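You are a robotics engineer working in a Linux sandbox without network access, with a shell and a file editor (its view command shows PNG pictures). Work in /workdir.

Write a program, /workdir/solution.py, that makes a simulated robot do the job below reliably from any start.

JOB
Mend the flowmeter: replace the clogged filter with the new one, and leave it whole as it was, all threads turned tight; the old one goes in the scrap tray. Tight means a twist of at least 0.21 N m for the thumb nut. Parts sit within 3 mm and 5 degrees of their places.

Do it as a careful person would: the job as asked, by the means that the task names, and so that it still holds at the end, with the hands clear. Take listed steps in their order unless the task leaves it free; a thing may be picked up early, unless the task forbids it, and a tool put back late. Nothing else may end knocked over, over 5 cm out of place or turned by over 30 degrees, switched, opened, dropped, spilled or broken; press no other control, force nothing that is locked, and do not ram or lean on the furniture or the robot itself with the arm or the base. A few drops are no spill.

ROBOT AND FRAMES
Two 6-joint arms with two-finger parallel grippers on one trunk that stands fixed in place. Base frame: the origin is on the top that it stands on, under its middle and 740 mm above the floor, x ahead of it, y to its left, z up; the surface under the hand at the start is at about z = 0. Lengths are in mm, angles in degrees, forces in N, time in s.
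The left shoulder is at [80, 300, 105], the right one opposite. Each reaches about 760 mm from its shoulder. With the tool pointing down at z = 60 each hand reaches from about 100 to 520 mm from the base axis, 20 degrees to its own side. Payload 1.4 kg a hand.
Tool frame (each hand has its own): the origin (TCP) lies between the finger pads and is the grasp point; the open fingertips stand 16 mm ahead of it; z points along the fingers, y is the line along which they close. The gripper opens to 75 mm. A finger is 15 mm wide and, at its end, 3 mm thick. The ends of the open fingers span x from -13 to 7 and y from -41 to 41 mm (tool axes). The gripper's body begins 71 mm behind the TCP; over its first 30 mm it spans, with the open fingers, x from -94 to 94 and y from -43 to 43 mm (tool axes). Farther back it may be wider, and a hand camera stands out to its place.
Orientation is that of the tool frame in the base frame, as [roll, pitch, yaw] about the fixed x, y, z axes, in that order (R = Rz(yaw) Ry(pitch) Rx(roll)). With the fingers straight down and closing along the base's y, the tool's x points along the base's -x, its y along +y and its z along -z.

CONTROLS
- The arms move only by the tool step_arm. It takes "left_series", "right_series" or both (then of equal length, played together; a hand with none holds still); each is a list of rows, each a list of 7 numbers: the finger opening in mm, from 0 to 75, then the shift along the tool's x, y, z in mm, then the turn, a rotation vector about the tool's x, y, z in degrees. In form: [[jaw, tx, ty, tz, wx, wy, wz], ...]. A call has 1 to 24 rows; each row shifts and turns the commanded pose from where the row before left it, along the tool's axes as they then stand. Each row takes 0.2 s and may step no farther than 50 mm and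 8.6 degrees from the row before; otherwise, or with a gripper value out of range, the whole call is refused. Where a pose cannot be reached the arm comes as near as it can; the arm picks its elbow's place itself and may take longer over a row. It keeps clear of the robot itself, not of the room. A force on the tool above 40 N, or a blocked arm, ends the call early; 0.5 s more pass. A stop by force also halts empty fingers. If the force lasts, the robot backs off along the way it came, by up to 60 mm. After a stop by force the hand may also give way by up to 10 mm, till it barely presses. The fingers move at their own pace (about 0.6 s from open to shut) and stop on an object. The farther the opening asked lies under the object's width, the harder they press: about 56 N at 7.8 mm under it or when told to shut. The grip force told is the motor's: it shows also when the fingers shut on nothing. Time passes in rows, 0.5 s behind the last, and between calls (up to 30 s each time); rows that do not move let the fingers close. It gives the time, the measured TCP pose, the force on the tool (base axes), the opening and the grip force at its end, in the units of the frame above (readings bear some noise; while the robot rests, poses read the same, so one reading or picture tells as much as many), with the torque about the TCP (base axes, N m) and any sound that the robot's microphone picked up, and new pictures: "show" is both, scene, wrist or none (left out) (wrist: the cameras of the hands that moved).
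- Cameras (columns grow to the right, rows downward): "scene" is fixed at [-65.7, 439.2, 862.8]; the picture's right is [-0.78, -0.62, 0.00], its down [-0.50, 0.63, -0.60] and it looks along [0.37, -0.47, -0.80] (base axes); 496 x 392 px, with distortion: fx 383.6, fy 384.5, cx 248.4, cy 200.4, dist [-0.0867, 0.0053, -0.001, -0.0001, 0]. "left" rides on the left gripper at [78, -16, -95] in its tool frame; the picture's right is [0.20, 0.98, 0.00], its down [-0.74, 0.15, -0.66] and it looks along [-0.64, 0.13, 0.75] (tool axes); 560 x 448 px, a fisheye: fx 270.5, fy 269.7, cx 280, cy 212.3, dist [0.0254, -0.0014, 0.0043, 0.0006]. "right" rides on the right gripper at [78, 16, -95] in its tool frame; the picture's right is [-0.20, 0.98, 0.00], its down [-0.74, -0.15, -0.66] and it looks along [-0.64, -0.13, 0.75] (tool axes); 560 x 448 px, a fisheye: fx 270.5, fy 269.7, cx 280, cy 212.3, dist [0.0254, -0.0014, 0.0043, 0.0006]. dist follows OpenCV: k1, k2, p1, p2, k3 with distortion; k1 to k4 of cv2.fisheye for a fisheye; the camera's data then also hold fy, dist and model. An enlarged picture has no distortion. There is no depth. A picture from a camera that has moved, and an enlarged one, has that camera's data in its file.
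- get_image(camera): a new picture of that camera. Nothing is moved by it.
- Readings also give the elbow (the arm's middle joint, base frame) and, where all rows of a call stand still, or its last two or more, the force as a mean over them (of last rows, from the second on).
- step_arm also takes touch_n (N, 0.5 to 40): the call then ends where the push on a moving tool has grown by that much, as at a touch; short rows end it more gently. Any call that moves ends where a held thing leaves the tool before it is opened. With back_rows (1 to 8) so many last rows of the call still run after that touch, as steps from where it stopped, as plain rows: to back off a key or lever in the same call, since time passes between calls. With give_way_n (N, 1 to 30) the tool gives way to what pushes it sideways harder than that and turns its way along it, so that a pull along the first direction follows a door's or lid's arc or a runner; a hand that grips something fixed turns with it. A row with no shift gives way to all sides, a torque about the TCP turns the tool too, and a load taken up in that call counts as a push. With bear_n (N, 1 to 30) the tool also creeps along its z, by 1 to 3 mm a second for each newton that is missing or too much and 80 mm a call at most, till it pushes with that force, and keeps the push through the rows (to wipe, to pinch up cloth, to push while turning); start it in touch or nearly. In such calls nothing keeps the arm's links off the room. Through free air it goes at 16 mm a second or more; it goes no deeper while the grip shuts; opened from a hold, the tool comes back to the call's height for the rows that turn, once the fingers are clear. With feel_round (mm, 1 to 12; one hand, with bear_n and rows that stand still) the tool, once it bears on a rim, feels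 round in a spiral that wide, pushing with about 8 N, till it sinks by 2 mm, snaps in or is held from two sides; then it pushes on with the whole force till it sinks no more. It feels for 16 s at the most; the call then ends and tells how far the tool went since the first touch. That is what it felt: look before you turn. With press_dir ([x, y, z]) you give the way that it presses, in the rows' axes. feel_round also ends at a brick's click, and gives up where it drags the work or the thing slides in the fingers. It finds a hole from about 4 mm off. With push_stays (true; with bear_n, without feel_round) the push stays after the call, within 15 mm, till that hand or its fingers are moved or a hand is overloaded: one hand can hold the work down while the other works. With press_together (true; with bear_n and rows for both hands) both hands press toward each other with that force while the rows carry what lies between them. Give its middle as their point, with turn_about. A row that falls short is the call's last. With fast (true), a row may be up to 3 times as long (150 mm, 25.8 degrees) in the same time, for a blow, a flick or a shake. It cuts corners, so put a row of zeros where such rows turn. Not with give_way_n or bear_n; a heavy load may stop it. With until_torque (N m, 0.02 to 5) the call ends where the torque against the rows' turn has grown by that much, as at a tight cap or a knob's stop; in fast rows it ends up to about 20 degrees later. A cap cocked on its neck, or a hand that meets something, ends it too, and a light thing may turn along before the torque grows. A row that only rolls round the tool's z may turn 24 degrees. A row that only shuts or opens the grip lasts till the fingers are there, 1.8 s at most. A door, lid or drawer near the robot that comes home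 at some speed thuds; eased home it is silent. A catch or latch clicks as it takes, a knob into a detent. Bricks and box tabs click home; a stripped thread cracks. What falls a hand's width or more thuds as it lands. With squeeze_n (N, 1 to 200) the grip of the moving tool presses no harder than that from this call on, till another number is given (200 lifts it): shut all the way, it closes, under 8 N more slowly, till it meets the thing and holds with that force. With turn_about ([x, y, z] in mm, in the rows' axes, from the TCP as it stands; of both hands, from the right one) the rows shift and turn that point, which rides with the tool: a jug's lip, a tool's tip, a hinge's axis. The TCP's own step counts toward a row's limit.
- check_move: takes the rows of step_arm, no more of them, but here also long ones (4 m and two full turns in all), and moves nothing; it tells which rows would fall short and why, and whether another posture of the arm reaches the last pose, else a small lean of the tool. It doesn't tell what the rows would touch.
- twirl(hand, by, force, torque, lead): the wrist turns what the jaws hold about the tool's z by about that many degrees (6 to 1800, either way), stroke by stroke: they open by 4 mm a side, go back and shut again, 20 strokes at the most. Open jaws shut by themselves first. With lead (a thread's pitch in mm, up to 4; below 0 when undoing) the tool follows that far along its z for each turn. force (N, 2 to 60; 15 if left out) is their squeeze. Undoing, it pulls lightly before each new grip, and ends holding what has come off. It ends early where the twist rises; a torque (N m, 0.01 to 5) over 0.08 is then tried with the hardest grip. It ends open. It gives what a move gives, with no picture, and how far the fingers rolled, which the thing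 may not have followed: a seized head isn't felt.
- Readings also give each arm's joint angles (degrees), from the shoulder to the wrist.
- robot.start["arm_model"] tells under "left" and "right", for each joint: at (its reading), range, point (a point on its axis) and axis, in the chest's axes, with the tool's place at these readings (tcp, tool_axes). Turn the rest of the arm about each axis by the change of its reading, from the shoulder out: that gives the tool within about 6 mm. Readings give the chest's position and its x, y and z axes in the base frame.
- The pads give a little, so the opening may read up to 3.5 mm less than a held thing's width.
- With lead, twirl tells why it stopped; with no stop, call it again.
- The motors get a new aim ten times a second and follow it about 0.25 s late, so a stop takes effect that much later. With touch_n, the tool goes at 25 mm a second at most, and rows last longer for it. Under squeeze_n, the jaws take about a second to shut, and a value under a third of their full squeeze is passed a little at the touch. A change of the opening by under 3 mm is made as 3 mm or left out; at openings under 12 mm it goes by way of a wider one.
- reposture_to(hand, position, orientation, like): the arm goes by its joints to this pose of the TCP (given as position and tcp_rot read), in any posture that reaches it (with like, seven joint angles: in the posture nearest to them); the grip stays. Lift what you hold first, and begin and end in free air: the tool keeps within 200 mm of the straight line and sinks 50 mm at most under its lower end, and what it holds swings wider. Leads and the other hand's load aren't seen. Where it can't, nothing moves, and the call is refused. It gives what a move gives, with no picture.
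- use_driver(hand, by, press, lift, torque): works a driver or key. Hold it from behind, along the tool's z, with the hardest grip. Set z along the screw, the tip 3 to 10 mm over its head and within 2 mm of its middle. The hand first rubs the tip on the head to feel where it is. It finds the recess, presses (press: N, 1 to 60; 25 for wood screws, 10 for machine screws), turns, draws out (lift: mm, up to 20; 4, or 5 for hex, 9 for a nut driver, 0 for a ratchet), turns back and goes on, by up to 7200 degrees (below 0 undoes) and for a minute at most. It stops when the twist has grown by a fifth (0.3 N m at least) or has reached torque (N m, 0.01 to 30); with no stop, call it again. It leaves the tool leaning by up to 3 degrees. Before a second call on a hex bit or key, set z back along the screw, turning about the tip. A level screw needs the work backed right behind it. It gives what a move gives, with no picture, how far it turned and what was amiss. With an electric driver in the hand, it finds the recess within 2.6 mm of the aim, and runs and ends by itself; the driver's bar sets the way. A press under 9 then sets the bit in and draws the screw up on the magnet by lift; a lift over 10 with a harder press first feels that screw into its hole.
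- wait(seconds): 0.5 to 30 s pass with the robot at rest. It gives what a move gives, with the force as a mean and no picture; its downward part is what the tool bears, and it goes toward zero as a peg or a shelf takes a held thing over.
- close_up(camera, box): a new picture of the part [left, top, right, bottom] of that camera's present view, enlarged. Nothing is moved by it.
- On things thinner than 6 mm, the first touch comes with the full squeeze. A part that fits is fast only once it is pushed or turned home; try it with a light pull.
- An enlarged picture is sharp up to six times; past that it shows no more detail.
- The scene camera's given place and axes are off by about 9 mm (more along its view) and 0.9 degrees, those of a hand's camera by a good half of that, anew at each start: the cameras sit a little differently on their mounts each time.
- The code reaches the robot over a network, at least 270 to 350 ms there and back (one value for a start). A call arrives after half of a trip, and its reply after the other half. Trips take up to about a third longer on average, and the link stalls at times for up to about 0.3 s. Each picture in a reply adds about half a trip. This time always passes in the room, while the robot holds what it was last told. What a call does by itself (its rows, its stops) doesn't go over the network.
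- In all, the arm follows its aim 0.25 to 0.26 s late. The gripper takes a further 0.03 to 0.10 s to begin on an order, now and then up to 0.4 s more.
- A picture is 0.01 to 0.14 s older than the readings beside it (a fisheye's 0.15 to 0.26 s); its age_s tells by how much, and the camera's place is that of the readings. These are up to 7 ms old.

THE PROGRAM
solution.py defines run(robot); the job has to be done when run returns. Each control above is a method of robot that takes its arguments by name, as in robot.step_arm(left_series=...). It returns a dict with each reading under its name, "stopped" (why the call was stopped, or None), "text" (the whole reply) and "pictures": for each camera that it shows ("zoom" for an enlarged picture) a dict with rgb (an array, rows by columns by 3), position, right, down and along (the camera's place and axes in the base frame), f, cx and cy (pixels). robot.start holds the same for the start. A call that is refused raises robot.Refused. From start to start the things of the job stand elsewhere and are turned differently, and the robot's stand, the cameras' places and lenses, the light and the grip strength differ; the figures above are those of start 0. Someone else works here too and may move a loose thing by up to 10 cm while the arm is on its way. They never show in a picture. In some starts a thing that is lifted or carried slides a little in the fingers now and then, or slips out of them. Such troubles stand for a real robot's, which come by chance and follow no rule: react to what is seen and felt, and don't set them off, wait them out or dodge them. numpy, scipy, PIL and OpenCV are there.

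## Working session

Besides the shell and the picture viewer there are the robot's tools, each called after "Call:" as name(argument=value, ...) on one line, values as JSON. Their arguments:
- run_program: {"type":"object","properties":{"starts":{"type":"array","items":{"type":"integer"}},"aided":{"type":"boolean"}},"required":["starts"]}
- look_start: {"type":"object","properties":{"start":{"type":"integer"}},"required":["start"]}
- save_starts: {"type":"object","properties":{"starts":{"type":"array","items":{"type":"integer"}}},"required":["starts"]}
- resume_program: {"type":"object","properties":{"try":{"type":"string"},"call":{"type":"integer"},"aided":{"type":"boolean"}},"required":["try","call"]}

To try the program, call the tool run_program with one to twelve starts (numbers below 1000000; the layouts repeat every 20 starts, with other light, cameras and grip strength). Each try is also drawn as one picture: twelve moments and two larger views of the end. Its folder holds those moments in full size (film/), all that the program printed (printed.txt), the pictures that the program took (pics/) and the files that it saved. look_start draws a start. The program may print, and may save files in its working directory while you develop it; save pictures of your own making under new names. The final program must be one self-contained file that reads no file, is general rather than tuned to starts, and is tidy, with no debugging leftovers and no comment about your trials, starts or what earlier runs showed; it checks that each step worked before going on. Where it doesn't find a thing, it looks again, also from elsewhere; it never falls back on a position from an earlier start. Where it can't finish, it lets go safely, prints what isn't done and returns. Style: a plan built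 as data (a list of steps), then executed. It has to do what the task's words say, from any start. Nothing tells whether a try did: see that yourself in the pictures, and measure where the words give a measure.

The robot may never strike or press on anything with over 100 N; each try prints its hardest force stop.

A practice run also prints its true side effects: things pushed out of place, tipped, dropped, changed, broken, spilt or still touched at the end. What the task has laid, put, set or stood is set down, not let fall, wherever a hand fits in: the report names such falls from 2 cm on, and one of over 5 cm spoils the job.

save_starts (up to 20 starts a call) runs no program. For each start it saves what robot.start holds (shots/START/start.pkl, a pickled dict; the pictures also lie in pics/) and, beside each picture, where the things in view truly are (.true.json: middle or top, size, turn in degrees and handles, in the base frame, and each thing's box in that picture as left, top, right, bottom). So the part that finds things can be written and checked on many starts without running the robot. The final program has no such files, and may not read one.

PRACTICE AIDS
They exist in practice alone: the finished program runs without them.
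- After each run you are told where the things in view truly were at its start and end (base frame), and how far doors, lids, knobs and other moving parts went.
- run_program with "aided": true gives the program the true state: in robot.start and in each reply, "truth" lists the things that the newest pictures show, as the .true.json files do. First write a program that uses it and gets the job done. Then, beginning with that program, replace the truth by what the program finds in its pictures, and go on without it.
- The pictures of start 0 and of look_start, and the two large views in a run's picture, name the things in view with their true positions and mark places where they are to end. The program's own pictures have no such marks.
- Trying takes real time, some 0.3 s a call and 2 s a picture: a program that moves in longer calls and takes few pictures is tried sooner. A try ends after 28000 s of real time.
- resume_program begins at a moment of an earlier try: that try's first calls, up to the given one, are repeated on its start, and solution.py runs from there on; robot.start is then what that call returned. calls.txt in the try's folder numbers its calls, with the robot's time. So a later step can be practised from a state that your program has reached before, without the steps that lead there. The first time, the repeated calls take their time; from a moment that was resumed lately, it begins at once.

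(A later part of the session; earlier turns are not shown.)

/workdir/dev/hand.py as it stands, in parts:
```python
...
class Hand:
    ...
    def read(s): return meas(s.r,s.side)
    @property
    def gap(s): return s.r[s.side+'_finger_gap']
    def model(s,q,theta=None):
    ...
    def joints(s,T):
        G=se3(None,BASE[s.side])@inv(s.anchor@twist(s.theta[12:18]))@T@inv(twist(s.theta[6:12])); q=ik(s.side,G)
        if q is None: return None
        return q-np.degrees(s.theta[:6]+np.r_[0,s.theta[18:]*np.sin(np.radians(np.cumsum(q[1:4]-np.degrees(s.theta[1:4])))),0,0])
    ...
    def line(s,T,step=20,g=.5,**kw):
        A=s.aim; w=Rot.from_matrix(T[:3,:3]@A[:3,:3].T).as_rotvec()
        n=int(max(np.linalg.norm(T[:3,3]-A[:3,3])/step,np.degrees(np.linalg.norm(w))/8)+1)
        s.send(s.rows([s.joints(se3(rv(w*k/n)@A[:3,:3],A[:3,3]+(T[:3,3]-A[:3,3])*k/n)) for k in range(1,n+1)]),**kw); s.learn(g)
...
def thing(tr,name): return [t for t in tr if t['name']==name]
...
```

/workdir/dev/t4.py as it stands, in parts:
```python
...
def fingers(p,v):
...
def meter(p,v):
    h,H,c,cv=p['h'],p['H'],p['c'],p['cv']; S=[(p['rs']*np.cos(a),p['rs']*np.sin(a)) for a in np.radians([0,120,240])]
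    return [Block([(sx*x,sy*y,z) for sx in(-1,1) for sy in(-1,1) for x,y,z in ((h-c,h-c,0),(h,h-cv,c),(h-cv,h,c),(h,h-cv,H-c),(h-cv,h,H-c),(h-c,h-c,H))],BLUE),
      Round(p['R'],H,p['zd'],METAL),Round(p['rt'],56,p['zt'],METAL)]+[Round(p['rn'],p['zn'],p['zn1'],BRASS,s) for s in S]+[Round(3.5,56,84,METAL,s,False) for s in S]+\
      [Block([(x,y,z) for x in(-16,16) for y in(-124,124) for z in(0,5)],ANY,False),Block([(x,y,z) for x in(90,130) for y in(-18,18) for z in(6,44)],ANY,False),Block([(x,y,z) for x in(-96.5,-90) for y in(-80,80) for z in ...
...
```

```bash
mkdir -p /workdir/src; cd /workdir/src; cat > 1_geometry.py <<'EOF'
"""Replaces the clogged filter of the flowmeter.

Lengths are in mm and angles in degrees, except in twists, whose turns are in radians. Poses are
4 x 4 matrices. The world frame stands on the table under the middle of the meter, with x toward
the outlet. Things are found by fitting the outlines of simple solids to the pictures; the same
fits calibrate each arm against the meter. PLAN, at the end, lists the steps.
"""
from dataclasses import dataclass, field

import cv2
import numpy as np
from scipy.ndimage import gaussian_filter1d
from scipy.spatial import ConvexHull
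from scipy.spatial.transform import Rotation


class Failed(Exception):
    """A step could not be done."""


class Lost(Failed):
    """The held part has left the fingers."""


# ---------------------------------------------------------------- geometry

def turn(vector):
    return cv2.Rodrigues(np.asarray(vector, float))[0]


def rx(angle):
    return turn([np.radians(angle), 0, 0])


def ry(angle):
    return turn([0, np.radians(angle), 0])


def rz(angle):
    return turn([0, 0, np.radians(angle)])


def frame(position=(0, 0, 0), axes=np.eye(3)):
    pose = np.eye(4)
    pose[:3, :3], pose[:3, 3] = axes, position
    return pose


def inverse(pose):
    return frame(-pose[:3, :3].T @ pose[:3, 3], pose[:3, :3].T)


def apply(pose, points):
    return np.asarray(points, float) @ pose[:3, :3].T + pose[:3, 3]


def raised(pose, height):
    return frame([0, 0, height]) @ pose


def twist(vector):
    return frame(vector[:3], turn(vector[3:]))


def untwist(pose):
    return np.r_[pose[:3, 3], Rotation.from_matrix(pose[:3, :3]).as_rotvec()]


def length(vector):
    return np.linalg.norm(vector, axis=-1)


def unit(vector):
    return vector / np.maximum(length(vector), 1e-9)[..., None]


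def bearing(vector):
    return np.degrees(np.arctan2(vector[1], vector[0]))


def polar(radius, angle):
    return radius * rz(angle)[:2, 0]


def wrapped(angle, period=360):
    return (angle + period / 2) % period - period / 2


def lean(pose):
    """The angle between a pose's z axis and the vertical."""
    return np.degrees(np.arccos(np.clip(pose[2, 2], -1, 1)))


def spread(mm, degrees):
    """The information matrix of a twist that is known to these standard deviations."""
    return np.diag(np.r_[np.broadcast_to(mm, 3), np.radians(np.broadcast_to(degrees, 3))] ** -2.0)


def reach_pose(tips, heading, tilt):
    """The tool with its fingertips at a point, tilted from straight down toward a heading."""
    axes = rz(heading) @ ry(180 - tilt)
    return frame(np.asarray(tips, float) - axes @ FINGERTIPS, axes)


# ---------------------------------------------------------------- the arms' build

FINGERTIPS = np.array([1.5, 0, 16])
HAND_CAMERA = np.array([78, 0, -95])
FOOT = {"left": np.array([60, 300, 105.0]), "right": np.array([60, -300, 105.0])}
JOINT_LOW = np.array([-148, -88, 25, -88, -88, -118.0])
JOINT_HIGH = np.array([148, 118, 175, 88, 88, 118.0])
UPPER_ARM, FOREARM = 264, np.array([-60, 0, 245])
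SHOULDER, WRIST, HAND = 20, 74, np.array([44, 0, 166.3])


def forward(joints):
    """The tool's pose, from the foot of the arm."""
    axes = rz(joints[0])
    position = axes[:, 0] * SHOULDER
    for angle, link in zip(joints[1:4], ([0, 0, UPPER_ARM], FOREARM, [0, 0, WRIST])):
        axes = axes @ ry(angle)
        position = position + axes @ link
    axes = axes @ rx(joints[4]) @ rz(joints[5])
    return frame(position + axes @ HAND, axes)


def backward(pose):
    """The joint angles for a tool pose from the foot of the arm, or None if it is too far."""
    wrist = apply(pose, -HAND)
    swing = bearing(wrist)
    axes = rz(-swing) @ pose[:3, :3]
    yaw = np.degrees(np.arcsin(np.clip(-axes[1, 2], -1, 1)))
    pitch = np.degrees(np.arctan2(axes[0, 2], axes[2, 2])) % 360
    roll = bearing((ry(pitch) @ rx(yaw)).T @ axes[:, 0])
    x, _, z = rz(-swing) @ wrist - ry(pitch)[:, 2] * WRIST - [SHOULDER, 0, 0]
    forearm = length(FOREARM)
    cosine = (x * x + z * z - UPPER_ARM ** 2 - forearm ** 2) / (2 * UPPER_ARM * forearm)
    if abs(cosine) > 1:
        return None
    bend = np.arccos(cosine)
    shoulder = bearing([z, x]) - bearing([UPPER_ARM + forearm * cosine, forearm * np.sin(bend)])
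    elbow = np.degrees(bend) + bearing([FOREARM[2], -FOREARM[0]])
    return np.array([swing, shoulder, elbow, pitch - shoulder - elbow, yaw, roll])


EOF
cat > 2_vision.py <<'EOF'
# ---------------------------------------------------------------- pictures and solids

GREEN, BLUE, METAL, BRASS, YELLOW, TEAL, BLACK, RED, DIRT, UNKNOWN = range(10)
PAINTS = np.array([[95, 165, 135], [80, 130, 200], [185, 182, 186], [185, 155, 70], [225, 195, 65],
                   [25, 105, 105], [52, 52, 50], [170, 40, 35], [110, 85, 55], [128, 128, 128]], float)
DARK = (BLACK, TEAL, DIRT)
SHADED = 16  # added to the paint of a wall that is darker than the top beside it


def tint(rgb):
    """Red and blue against green, and brightness, on a log scale."""
    log = np.log(rgb + 14.0)
    return np.stack([log[..., 0] - log[..., 1], log[..., 2] - log[..., 1], log.mean(-1)], -1)


class Picture:
    def __init__(self, data):
        self.rgb = np.asarray(data["rgb"], np.float32)
        self.size = np.array(self.rgb.shape[1::-1])
        self.focal = np.array([data["f"], data.get("fy", data["f"])])
        self.middle = np.array([data["cx"], data["cy"]]) - 0.5
        self.fisheye = data.get("model") == "fisheye"
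        self.dist = np.asarray(data.get("dist", np.zeros(5)), float)
        u, _, v = np.linalg.svd(np.array([data["right"], data["down"], data["along"]]).T)
        self.pose = frame(data["position"], u @ v)

    def project(self, points):
        """The pixels of points in the camera's frame."""
        k = self.dist
        if self.fisheye:
            radius = np.maximum(length(points[..., :2]), 1e-9)
            angle = np.arctan2(radius, points[..., 2])
            bent = angle * np.polyval(np.r_[k[3::-1], 1], np.minimum(angle ** 2, 2))
            plane = points[..., :2] * (bent / radius)[..., None]
        else:
            plane = points[..., :2] / np.maximum(points[..., 2:], 1e-3)
            square = np.minimum((plane ** 2).sum(-1, keepdims=True), 2)
            skew = k[[3, 2]]
            plane = plane * (np.polyval([k[4], k[1], k[0], 1], square) + 2 * (plane @ skew)[..., None]) + square * skew
        return plane * self.focal + self.middle

    def rays(self, pixels):
        """The directions of pixels in the camera's frame."""
        guess = (np.asarray(pixels, float) - self.middle) / self.focal
        for _ in range(6):
            angle = np.maximum(length(guess), 1e-9)[..., None]
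            sides = [guess * np.sin(angle) / angle, np.cos(angle)] if self.fisheye else [guess, np.ones_like(angle)]
            rays = np.concatenate(sides, -1)
            guess = guess + 0.9 * np.clip((pixels - self.project(rays)) / self.focal, -0.3, 0.3)
        return unit(rays)

    def shows(self, pixels, border=3):
        inside = ((pixels > border) & (pixels < self.size - 1 - border)).all(-1)
        return inside & (length((pixels - self.middle) / self.focal) < 1.04) if self.fisheye else inside

    def colours(self, pixels):
        """The colours at a two-dimensional array of pixels."""
        return cv2.remap(self.rgb, pixels.astype(np.float32), None, cv2.INTER_LINEAR, borderMode=cv2.BORDER_REPLICATE)


@dataclass
class Round:
    """An upright cylinder."""
    radius: float
    bottom: float
    top: float
    paint: int
    at: np.ndarray = field(default_factory=lambda: np.zeros(2))
    edges: bool = True
    shaded: bool = False

    def hit(self, eye, rays):
        """How far each ray goes to the surface, and whether it meets a wall there."""
        off = eye[:2] - self.at
        a, b = (rays[:, :2] ** 2).sum(1) + 1e-12, rays[:, :2] @ off
        square = b * b - a * (off @ off - self.radius ** 2)
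        root = np.sqrt(np.maximum(square, 0))
        ends = (np.array([[self.bottom], [self.top]]) - eye[2]) / np.where(abs(rays[:, 2]) < 1e-9, 1e-9, rays[:, 2])
        wall, cap = (-b - root) / a, ends.min(0)
        enter, leave = np.maximum(wall, cap), np.minimum((root - b) / a, ends.max(0))
        return np.where((square > 0) & (enter < leave) & (enter > 0), enter, np.inf), wall > cap

    def outline(self, eye, spacing):
        """Points on the edges that face the eye, each with the edge's direction."""
        angles = np.linspace(0, 2 * np.pi, int(np.clip(2 * np.pi * self.radius / spacing, 12, 240)), endpoint=False)
        out = np.c_[np.cos(angles), np.sin(angles)]
        off, rows = eye[:2] - self.at, []
        for z, open_end in ((self.bottom, eye[2] < self.bottom), (self.top, eye[2] > self.top)):
            rim = np.c_[self.at + self.radius * out, np.full(len(out), z), -out[:, 1], out[:, 0], 0 * angles]
            rows.extend(rim[(out @ off > self.radius) | open_end])
        if length(off) > self.radius:
            side = np.degrees(np.arccos(self.radius / length(off)))
            for angle in (bearing(off) - side, bearing(off) + side):
                foot = self.at + polar(self.radius, angle)
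                rows.extend([*foot, z, 0, 0, 1] for z in np.arange(self.bottom + spacing / 2, self.top, spacing))
        return np.reshape(rows, (-1, 6))


class Block:
    """The convex hull of some corners."""

    def __init__(self, corners, paint, edges=True):
        self.corners, self.paint, self.edges, self.shaded = np.array(corners, float), paint, edges, False
        hull = ConvexHull(self.corners)
        self.faces = hull.equations
        self.links = np.array([(i, j, *np.delete(hull.simplices[i], k))
                               for i, around in enumerate(hull.neighbors) for k, j in enumerate(around) if i < j])

    def hit(self, eye, rays):
        slope = rays @ self.faces[:, :3].T
        depth = -(self.faces @ np.r_[eye, 1]) / np.where(abs(slope) < 1e-9, 1e-9, slope)
        enter = np.where(slope <= -1e-9, depth, -np.inf).max(1)
        leave = np.where(slope > -1e-9, depth, np.inf).min(1)
        return np.where((enter < leave) & (enter > 0), enter, np.inf), np.zeros(len(rays), bool)

    def outline(self, eye, spacing):
        facing, rows = self.faces @ np.r_[eye, 1] > 0, []
        for _, _, i, j in self.links[facing[self.links[:, 0]] != facing[self.links[:, 1]]]:
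            edge = self.corners[j] - self.corners[i]
            steps = np.arange(spacing / 2, length(edge), spacing)
            rows.extend(np.c_[self.corners[i] + np.outer(steps, unit(edge)), np.tile(unit(edge), (len(steps), 1))])
        return np.reshape(rows, (-1, 6))


def cast(bodies, rays):
    """The depth and the paint that each ray meets among (solids, pose in the camera) pairs."""
    depth, paint = np.full(len(rays), np.inf), np.full(len(rays), GREEN)
    for solids, pose in bodies:
        eye, local = inverse(pose)[:3, 3], rays @ pose[:3, :3]
        for solid in solids:
            reach, wall = solid.hit(eye, local)
            nearer = reach < depth
            depth[nearer], paint[nearer] = reach[nearer], solid.paint + SHADED * (wall[nearer] & solid.shaded)
    return depth, paint


# ---------------------------------------------------------------- fitting outlines

class Outline:
    """The places where a body at a pose should show a change of colour in a picture."""

    def __init__(self, picture, solids, pose, others):
        eye = inverse(pose)[:3, 3]
        spacing = 5 * max(length(eye), 60) / picture.focal[0]
        edges = [(solid.outline(eye, spacing), solid.paint) for solid in solids if solid.edges]
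        rows = np.vstack([np.c_[edge, np.full(len(edge), paint)] for edge, paint in edges])
        seen = apply(pose, rows[:, :3])
        rows = rows[picture.shows(picture.project(seen), 5) & (seen[:, 2] > 5)]
        points, own = rows[:, :3], rows[:, 6]
        pixels = picture.project(apply(pose, points))
        along = unit(picture.project(apply(pose, points + 0.05 * rows[:, 3:6])) - pixels)
        normals = along[:, ::-1] * [-1, 1]
        probes = pixels + np.array([-2.5, -0.4, 0, 0.4, 2.5])[:, None, None] * normals
        depth, paint = (a.reshape(5, -1) for a in cast([(solids, pose)] + others, picture.rays(probes.reshape(-1, 2))))
        keep = (depth[2] > length(apply(pose, points)) - 2.5) & (paint != UNKNOWN).all(0) & (paint[1] != paint[3])
        keep &= (paint[[1, 3]] % SHADED == own).any(0)
        for far, near, other in (paint[[0, 1, 3]], paint[[4, 3, 1]]):
            keep &= (far == near) | ((near == other + SHADED) & (far == BLUE))
        self.picture, self.pose = picture, pose
        self.points, self.pixels, self.normals = points[keep], pixels[keep], normals[keep]
        self.before, self.after = paint[1][keep], paint[3][keep]

    def scan(self, reach):
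        """Across each edge: the offsets, the colours there, and how well their change fits."""
        offsets = np.arange(-reach - 4, reach + 4.01, 0.5)
        pixels = self.pixels[:, None] + offsets[:, None] * self.normals[:, None]
        along = (self.normals[:, ::-1] * [1, -1])[:, None]
        colours = np.mean([self.picture.colours(pixels + k * along) for k in (-1.5, -0.5, 0.5, 1.5)], 0)
        before, after = self.before % SHADED, self.after % SHADED
        wanted = tint(PAINTS[after]) - tint(PAINTS[before])
        wanted[:, 2] *= np.isin(before, DARK) | np.isin(after, DARK)
        wanted[:, 2] += 0.45 * (before == after) * np.sign(self.before - self.after)
        change = 7.5 * gaussian_filter1d(tint(colours), 2.4, axis=1, order=1, mode="nearest")
        match = (change * wanted[:, None]).sum(-1) / (wanted ** 2).sum(-1)[:, None]
        stray = length((change - match[..., None] * wanted[:, None])[..., :2]) / length(wanted)[:, None]
        return offsets, colours, (match - 0.4 * stray) * self.picture.shows(pixels, 1)

    def errors(self, reach):
        """How many pixels off each edge is seen, and whether it is seen at all."""
        offsets, colours, score = self.scan(reach)
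        score = score * ((score >= np.roll(score, 1, 1)) & (score >= np.roll(score, -1, 1)) & (abs(offsets) <= reach))
        best = np.argmax(np.minimum(score, 1) * np.exp(-(offsets / reach) ** 2), 1)
        rows = np.arange(len(best))
        window = colours[rows[:, None], np.clip(best[:, None] + np.arange(-6, 7), 0, len(offsets) - 1)]
        first = window[:, :3].mean(1, keepdims=True)
        step = window[:, -3:].mean(1, keepdims=True) - first
        level = ((window - first) * step).sum(-1) / ((step ** 2).sum(-1) + 1e-6)
        return offsets[best] + 0.5 * (0.5 - np.clip(level[:, 2:-2], -0.2, 1.2)).sum(1), score[rows, best] > 0.22

    def best_shift(self, reach):
        """The shift in the picture that puts most of the outline on fitting edges."""
        offsets, _, score = self.scan(reach * 1.3)
        score = gaussian_filter1d(np.clip(score - 0.1, 0, 0.6), 2 + reach / 6, axis=1)
        shifts = np.mgrid[-reach:reach:41j, -reach:reach:41j].reshape(2, -1).T
        shifts = shifts[length(shifts) <= reach]
        index = np.round((shifts @ self.normals.T - offsets[0]) * 2).astype(int)
        votes = score[np.arange(len(score)), index].sum(1)
        return shifts[np.argmax(votes * (1 - 0.25 * (length(shifts) / reach) ** 2))]

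    def slopes(self):
        """How each edge moves across itself with a twist of the body."""
        steps = np.diag([1e-2] * 3 + [1e-4] * 3)
        moved = [self.picture.project(apply(self.pose @ twist(step), self.points)) for step in steps]
        return ((np.array(moved) - self.pixels) * self.normals).sum(-1).T / steps.diagonal()


@dataclass
class Fit:
    pose: np.ndarray
    information: np.ndarray = None
    share: float = 0.0  # of the outline that lies on edges of the picture
    count: int = 0


def fit(picture, solids, guess, others, known, search):
    """Fits a body's pose in the camera, starting from a guess that is up to `search` pixels off."""
    pose, outline = guess, Outline(picture, solids, guess, others)
    if len(outline.points) >= 12 and search > 6:
        middle = outline.pixels.mean(0)
        rays = picture.rays(np.array([middle, middle + outline.best_shift(search)]))
        pose = frame(axes=turn(np.cross(*rays))) @ pose
    for reach in [r for r in (12, 8) if r < 0.6 * search] + [5, 4, 3, 2.5]:
        outline = Outline(picture, solids, pose, others)
        if len(outline.points) < 12:
            return Fit(guess)
        (errors, seen), slopes = outline.errors(reach), outline.slopes()
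        so_far, step = untwist(inverse(guess) @ pose), np.zeros(6)
        for width in reach / np.array([2, 3, 4, 4]):
            weights = seen / (1 + ((errors - slopes @ step) / width) ** 2) ** 2 / (1.2 if reach > 3 else 0.8) ** 2
            information = slopes.T @ (slopes * weights[:, None])
            step = np.linalg.solve(information + known, slopes.T @ (weights * errors) - known @ so_far)
        pose = pose @ twist(step)
    good = seen & (abs(errors - slopes @ step) < np.sqrt(max(picture.focal[0] / 270, 1)))
    return Fit(pose, information, good.mean(), good.sum())


EOF
```

```text
(no output)
```

```bash
cd /workdir/src; python3 - <<'EOF'
s=open('2_vision.py').read()
s=s.replace('''    def hit(self, eye, rays):
        """How far''','''    def moved(self, pose):
        x, y, z = apply(pose, [*self.at, 0])
        return replace(self, at=np.array([x, y]), bottom=self.bottom + z, top=self.top + z)

    def distance(self, points):
        beyond = np.stack([length(points[..., :2] - self.at) - self.radius, points[..., 2] - self.top])
        return np.where((beyond > 0).all(0), np.hypot(*beyond), beyond.max(0))

    def hit(self, eye, rays):
        """How far''')
s=s.replace('''    def hit(self, eye, rays):
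        slope''','''    def moved(self, pose):
        return Block(apply(pose, self.corners), self.paint, self.edges)

    def distance(self, points):
        return (points @ self.faces[:, :3].T + self.faces[:, 3]).max(-1)

    def hit(self, eye, rays):
        slope''')
open('2_vision.py','w').write(s)
s=open('1_geometry.py').read()
s=s.replace("import dataclass, field","import dataclass, field, replace")
s=s.replace('''def reach_pose(''','''def line(start, end, step=10):
    """Poses along the straight way from one pose to another, the first left out."""
    shift, swing = end[:3, 3] - start[:3, 3], untwist(inverse(start) @ end)[3:]
    count = int(max(length(shift) / step, np.degrees(length(swing)) / 8)) + 1
    return [frame(start[:3, 3] + shift * s, start[:3, :3] @ turn(swing * s)) for s in np.arange(1, count + 1) / count]


def reach_pose(''')
open('1_geometry.py','w').write(s)
EOF
cat > 3_models.py <<'EOF'
# ---------------------------------------------------------------- shapes of things

def box(xs, ys, zs):
    return [(x, y, z) for x in xs for y in ys for z in zs]


# Cross-sections of a finger from tip to root, with y counted from the face of its pad.
FINGER = np.array([[(7, 0, 16), (7, 2.72, 16), (-5.6, 2.45, 16), (-5.6, 0, 16)],
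                   [(7.1, 0, -11.2), (7.1, 7.5, -11.2), (-28.8, 4.5, -11.2), (-28.8, 0.75, -11.2)],
                   [(7.3, 3, -54), (7.3, 25.1, -54), (-65.2, 15, -54), (-65.2, 1.9, -54)]])


def hand_solids(gap):
    fingers = [Block((FINGER[k:k + 2].reshape(-1, 3) + [0, gap / 2 + 0.16, 0]) * [1, side, 1], BLACK)
               for side in (-1, 1) for k in (0, 1)]
    return fingers + [Block(box((-94, 10), (-75, 75), (-52, -95)), UNKNOWN, edges=False)]


def hand_points(gap):
    """Points on the fingers, the gripper's body and its camera, for checking clearance."""
    sections = np.vstack([np.linspace(FINGER[0], FINGER[1], 7), np.linspace(FINGER[1], FINGER[2], 8)[1:]])
    finger = np.linspace(sections, np.roll(sections, 1, 1), 4, endpoint=False).reshape(-1, 3) + [0, gap / 2, 0]
    body = box(np.linspace(-94, 10, 8), np.linspace(-43, 43, 7), [-71])
    camera = box(np.linspace(10, 70, 4), (-20, 0, 20), [-90]) + box((62, 78, 94), (-32, -11, 11, 32), (-80, -110))
    return np.vstack([finger, finger * [1, -1, 1], body, camera])


STUD_ANGLES = (0, 120, 240)
STUDS = [polar(68, angle) for angle in STUD_ANGLES]
DISC_TOP, LUG_TOP, STUD_TOP = 56, 62, 84.5
PITCH, THREAD_LENGTH = 1.25, 8
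BODY = [Block([(sx * x, sy * y, z) for sx in (-1, 1) for sy in (-1, 1)
               for x, y, z in ((90.6, 90.6, 0), (95, 90.6, 4.4), (90.6, 95, 4.4),
                               (95, 90.6, 45.6), (90.6, 95, 45.6), (90.6, 90.6, 50))], BLUE),
        Round(89.85, 50, DISC_TOP, METAL, shaded=True),
        Block(box((-18, 18), (-122, 122), (0, 5)), UNKNOWN, edges=False),
        Block(box((90, 130), (-18, 18), (6, 44)), UNKNOWN, edges=False),
        Block(box((-95.5, -90), (-80, 80), (11, 36)), UNKNOWN, edges=False)]
BODY += [Round(4, DISC_TOP, STUD_TOP, UNKNOWN, stud, edges=False) for stud in STUDS]
NUT = [Round(14, 5, 15.8, BRASS), Round(9, 0, 5, BRASS)]
NOZZLE = [Round(29, 0, 74, METAL, shaded=True)] + [Round(14, 0, 6, METAL, stud, edges=False) for stud in STUDS]
STRAIGHTENER = [Round(24, 4, 34, TEAL)]
NEW_FILTER = [Round(24, 0, 28, YELLOW)]
OLD_FILTER = [Round(24, 0, 28, DIRT)]
TRAY = [Block(box((-79, 79), (-64, 64), (0, 40)), RED)]


@dataclass(eq=False)
class Part:
    """A loose thing. Its frame lies under its middle; its first solid is the one to grip."""
    name: str
    solids: list
    pose: np.ndarray = None
    grip_height: float = 0  # of the fingertips
    squeeze: float = 20
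    fixed: bool = False  # it sits in its place in the meter

    @property
    def width(self):
        return 2 * self.solids[0].radius

    @property
    def height(self):
        return self.solids[0].top

    def placed(self, pose=None):
        return [solid.moved(self.pose if pose is None else pose) for solid in self.solids]

    def points(self):
        """Points round its underside."""
        return np.array([[*(solid.at + polar(solid.radius, angle)), solid.bottom]
                         for solid in self.solids for angle in range(0, 360, 30)])


def clearance(points, solids):
    """The least distance of points (of each set of them, if there are several) from solids and the table."""
    return np.min([points[..., 2]] + [solid.distance(points) for solid in solids], 0).min(-1)


EOF
cat > 4_hand.py <<'EOF'
# ---------------------------------------------------------------- one arm

class Hand:
    """Moves one arm in the world frame and keeps learning how far its readings are off.

    The errors are the zero of each joint (6), a twist of the tool (6), a twist of the foot (6)
    and the sag of three links. A Kalman filter updates them from each look at the meter.
    """

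    def __init__(self, robot, side, meter):
        self.robot, self.side, self.reply = robot, side, robot.start
        self.anchor = inverse(meter) @ frame(FOOT[side])
        self.errors = np.zeros(21)
        self.errors[[6, 8]] = -1.5
        self.doubt = np.diag(np.r_[np.radians([1, 1, 1.2, 3, 3, 2]), 1.2, 1, 1.5, np.radians([0.3, 0.3, 0.6]),
                                   18, 18, 8, np.radians([0.8, 0.8, 2.5, 0.3, 0.3, 0.3])] ** 2)
        self.lens = Picture(robot.start["pictures"][side])
        self.mount = inverse(self.lens.pose) @ self.reading  # the tool in the camera's frame
        self.command = self.angles
        self.lag = np.zeros(6)  # of the joints behind their command
        self.jaw = 75
        self.held, self.hold = None, None  # a part, and its pose in the tool
        self.calibrated = False

    def sense(self, name):
        return self.reply[f"{self.side}_{name}"]

    @property
    def reading(self):
        return frame(self.sense("position"), Rotation.from_euler("xyz", self.sense("tcp_rot"), True).as_matrix())

    @property
    def angles(self):
        return backward(frame(-FOOT[self.side]) @ self.reading)

    @property
    def pose(self):
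        return self.model(self.angles)

    @property
    def aim(self):
        """The pose that the tool would come to if nothing held it back."""
        return self.model(self.command - self.lag)

    @property
    def foot(self):
        return self.anchor @ twist(self.errors[12:18])

    @staticmethod
    def offsets(angles, errors):
        sag = errors[18:] * np.sin(np.radians(np.cumsum(angles[1:4])))
        return np.degrees(errors[:6] + np.r_[0, sag, 0, 0])

    def model(self, angles, errors=None):
        errors = self.errors if errors is None else errors
        return self.anchor @ twist(errors[12:18]) @ forward(angles + self.offsets(angles, errors)) @ twist(errors[6:12])

    def solve(self, pose):
        """The joint readings at which the tool truly has a pose."""
        angles = backward(inverse(self.foot) @ pose @ inverse(twist(self.errors[6:12])))
        return None if angles is None else angles - self.offsets(angles - np.degrees(self.errors[:6]), self.errors)

    def margin(self, pose):
        """How far a pose is from the joints' limits and from bringing the camera onto the arm's foot."""
        angles = self.solve(pose)
        if angles is None:
            return -99
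        camera = apply(pose, HAND_CAMERA) - self.foot[:3, 3]
        return min(*(angles - JOINT_LOW), *(JOINT_HIGH - angles), (length(camera[:2]) - 90) / 3)

    def heading_to(self, point):
        return bearing(np.asarray(point)[:2] - self.foot[:2, 3])

    def eased(self, pose):
        """The pose, leaned about the fingertips no more than the arm needs to reach it."""
        tips = apply(pose, FINGERTIPS)
        axis = np.r_[polar(1, self.heading_to(tips) - 90), 0]
        for angle in sorted(range(-20, 60), key=abs):
            leaned = frame(tips, turn(axis * np.radians(angle))) @ frame(-tips) @ pose
            if self.margin(leaned) > 2:
                return leaned
        raise Failed(f"a pose is out of the {self.side} arm's reach")

    # -- motion

    def play(self, steps, learn=0.0, **options):
        """Runs (jaw, joint readings) rows. Returns why they were stopped, if they were."""
        for first in range(0, len(steps), 24):
            rows = []
            for self.jaw, angles in steps[first:first + 24]:
                step = untwist(inverse(forward(self.command)) @ forward(angles + self.lag))
                rows.append(np.r_[self.jaw, step[:3], np.degrees(step[3:])].round(4).tolist())
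                self.command = angles + self.lag
            self.reply = self.robot.step_arm(**{f"{self.side}_series": rows}, **options)
            if self.reply["stopped"] or "out of reach" in self.reply["text"]:
                self.command = self.angles
                return self.reply["stopped"] or "out of reach"
        self.lag += learn * (self.command - self.angles - self.lag)
        return None

    def rows(self, poses, jaw, step=30, swing=7.5, start=None):
        """Rows through some poses, none longer than `step` mm and `swing` degrees."""
        steps, last = [], self.command - self.lag if start is None else start
        for pose in poses:
            angles = self.solve(pose)
            if angles is None:
                raise Failed(f"a pose is out of the {self.side} arm's reach")
            way = [forward(between) for between in np.linspace(last, angles, 7)]
            pieces = np.array([untwist(inverse(a) @ b) for a, b in zip(way, way[1:])])
            count = int(6 * max(length(pieces[:, :3]).max() / step, np.degrees(length(pieces[:, 3:]).max()) / swing)) + 1
            steps += [(jaw, between) for between in np.linspace(last, angles, count + 1)[1:]]
            last = angles
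        return steps

    def run(self, steps, learn=0.0, **options):
        stopped = self.play(steps, learn, **options)
        if self.held and self.sense("finger_gap") < self.held.width - 6:
            raise Lost(f"the {self.held.name} slipped from the fingers")
        if stopped:
            raise Failed(f"the {self.side} arm was stopped: {stopped}")

    def move(self, poses, step=30, learn=0.5):
        self.run(self.rows(poses, self.jaw, step), learn)

    def slide(self, pose, step=10, learn=0.0):
        self.move(line(self.aim, pose, step), step + 1, learn)

    def settle(self, pose, within=0.8):
        """Corrects for the joints' friction until the tool is at a pose."""
        for _ in range(4):
            if length(self.pose[:3, 3] - pose[:3, 3]) < within:
                return
            self.lag += 0.6 * (self.command - self.angles - self.lag)
            self.slide(pose)

    def grip(self, jaw, squeeze=200):
        self.run([(jaw, self.command - self.lag)], squeeze_n=squeeze)

    def synchronise(self):
        """Gives the arm an absolute command, so that later rows start from a known one."""
        pose = frame(FOOT[self.side]) @ forward(self.command)
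        self.reply = self.robot.reposture_to(
            hand=self.side, position=pose[:3, 3].tolist(), like=self.sense("joint angles"),
            orientation=Rotation.from_matrix(pose[:3, :3]).as_euler("xyz", True).tolist())
        self.lag = self.command - self.angles

    # -- its camera

    @property
    def view(self):
        """The world in the camera's frame."""
        return self.mount @ inverse(self.pose)

    def picture(self, around=None, radius=0):
        """The whole view, or a close-up of a ball round a point of the world."""
        if around is None:
            return Picture(self.robot.get_image(camera=self.side)["pictures"][self.side])
        point = apply(self.view, around)
        half = min(radius * self.lens.focal[0] / length(point), 170)
        middle = np.clip(self.lens.project(point), half, self.lens.size - half)
        reply = self.robot.close_up(camera=self.side, box=[int(v) for v in (*(middle - half), *(middle + half))])
        return Picture(reply["pictures"]["zoom"])

    def calibrate_mount(self):
        """Finds the camera's true place on the gripper from the outline of the open fingers."""
        picture = Picture(self.robot.close_up(camera=self.side, box=[130, 110, 430, 370])["pictures"]["zoom"])
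        fingers = hand_solids(self.sense("finger_gap"))
        rough = fit(picture, fingers, self.mount, [], spread(6, 3), 45)
        found = Fit(frame(rough.pose[:3, 3], self.mount[:3, :3]))
        for search in (12, 4):
            found = fit(picture, fingers, found.pose, [], spread(6, 0.3), search)
        if found.share > 0.6:
            self.mount = found.pose
        return found.share > 0.6

    def slopes(self, errors):
        """How the world, as the camera sees it, twists with each error."""
        angles = self.angles
        back = inverse(self.model(angles, errors))
        return np.stack([untwist(self.model(angles, errors + d) @ back) / -1e-5 for d in np.eye(21) * 1e-5], 1)

    def correct(self, found):
        """Takes in a fit of the meter."""
        trust = np.linalg.inv(np.linalg.inv(found.information / 4 + spread(100, 30)) + np.linalg.inv(spread(0.15, 0.05)))
        self.doubt[6:12, 6:12] += np.linalg.inv(spread(0.2, 0.04))
        known, errors = np.linalg.inv(self.doubt), self.errors.copy()
        for _ in range(3):
            slopes = self.slopes(errors)
            off = untwist(self.model(self.angles, errors) @ inverse(self.mount) @ found.pose)
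            self.doubt = np.linalg.inv(slopes.T @ trust @ slopes + known)
            errors += self.doubt @ (slopes.T @ trust @ off - known @ (errors - self.errors))
        self.errors = errors


EOF
```

```text
(no output)
```

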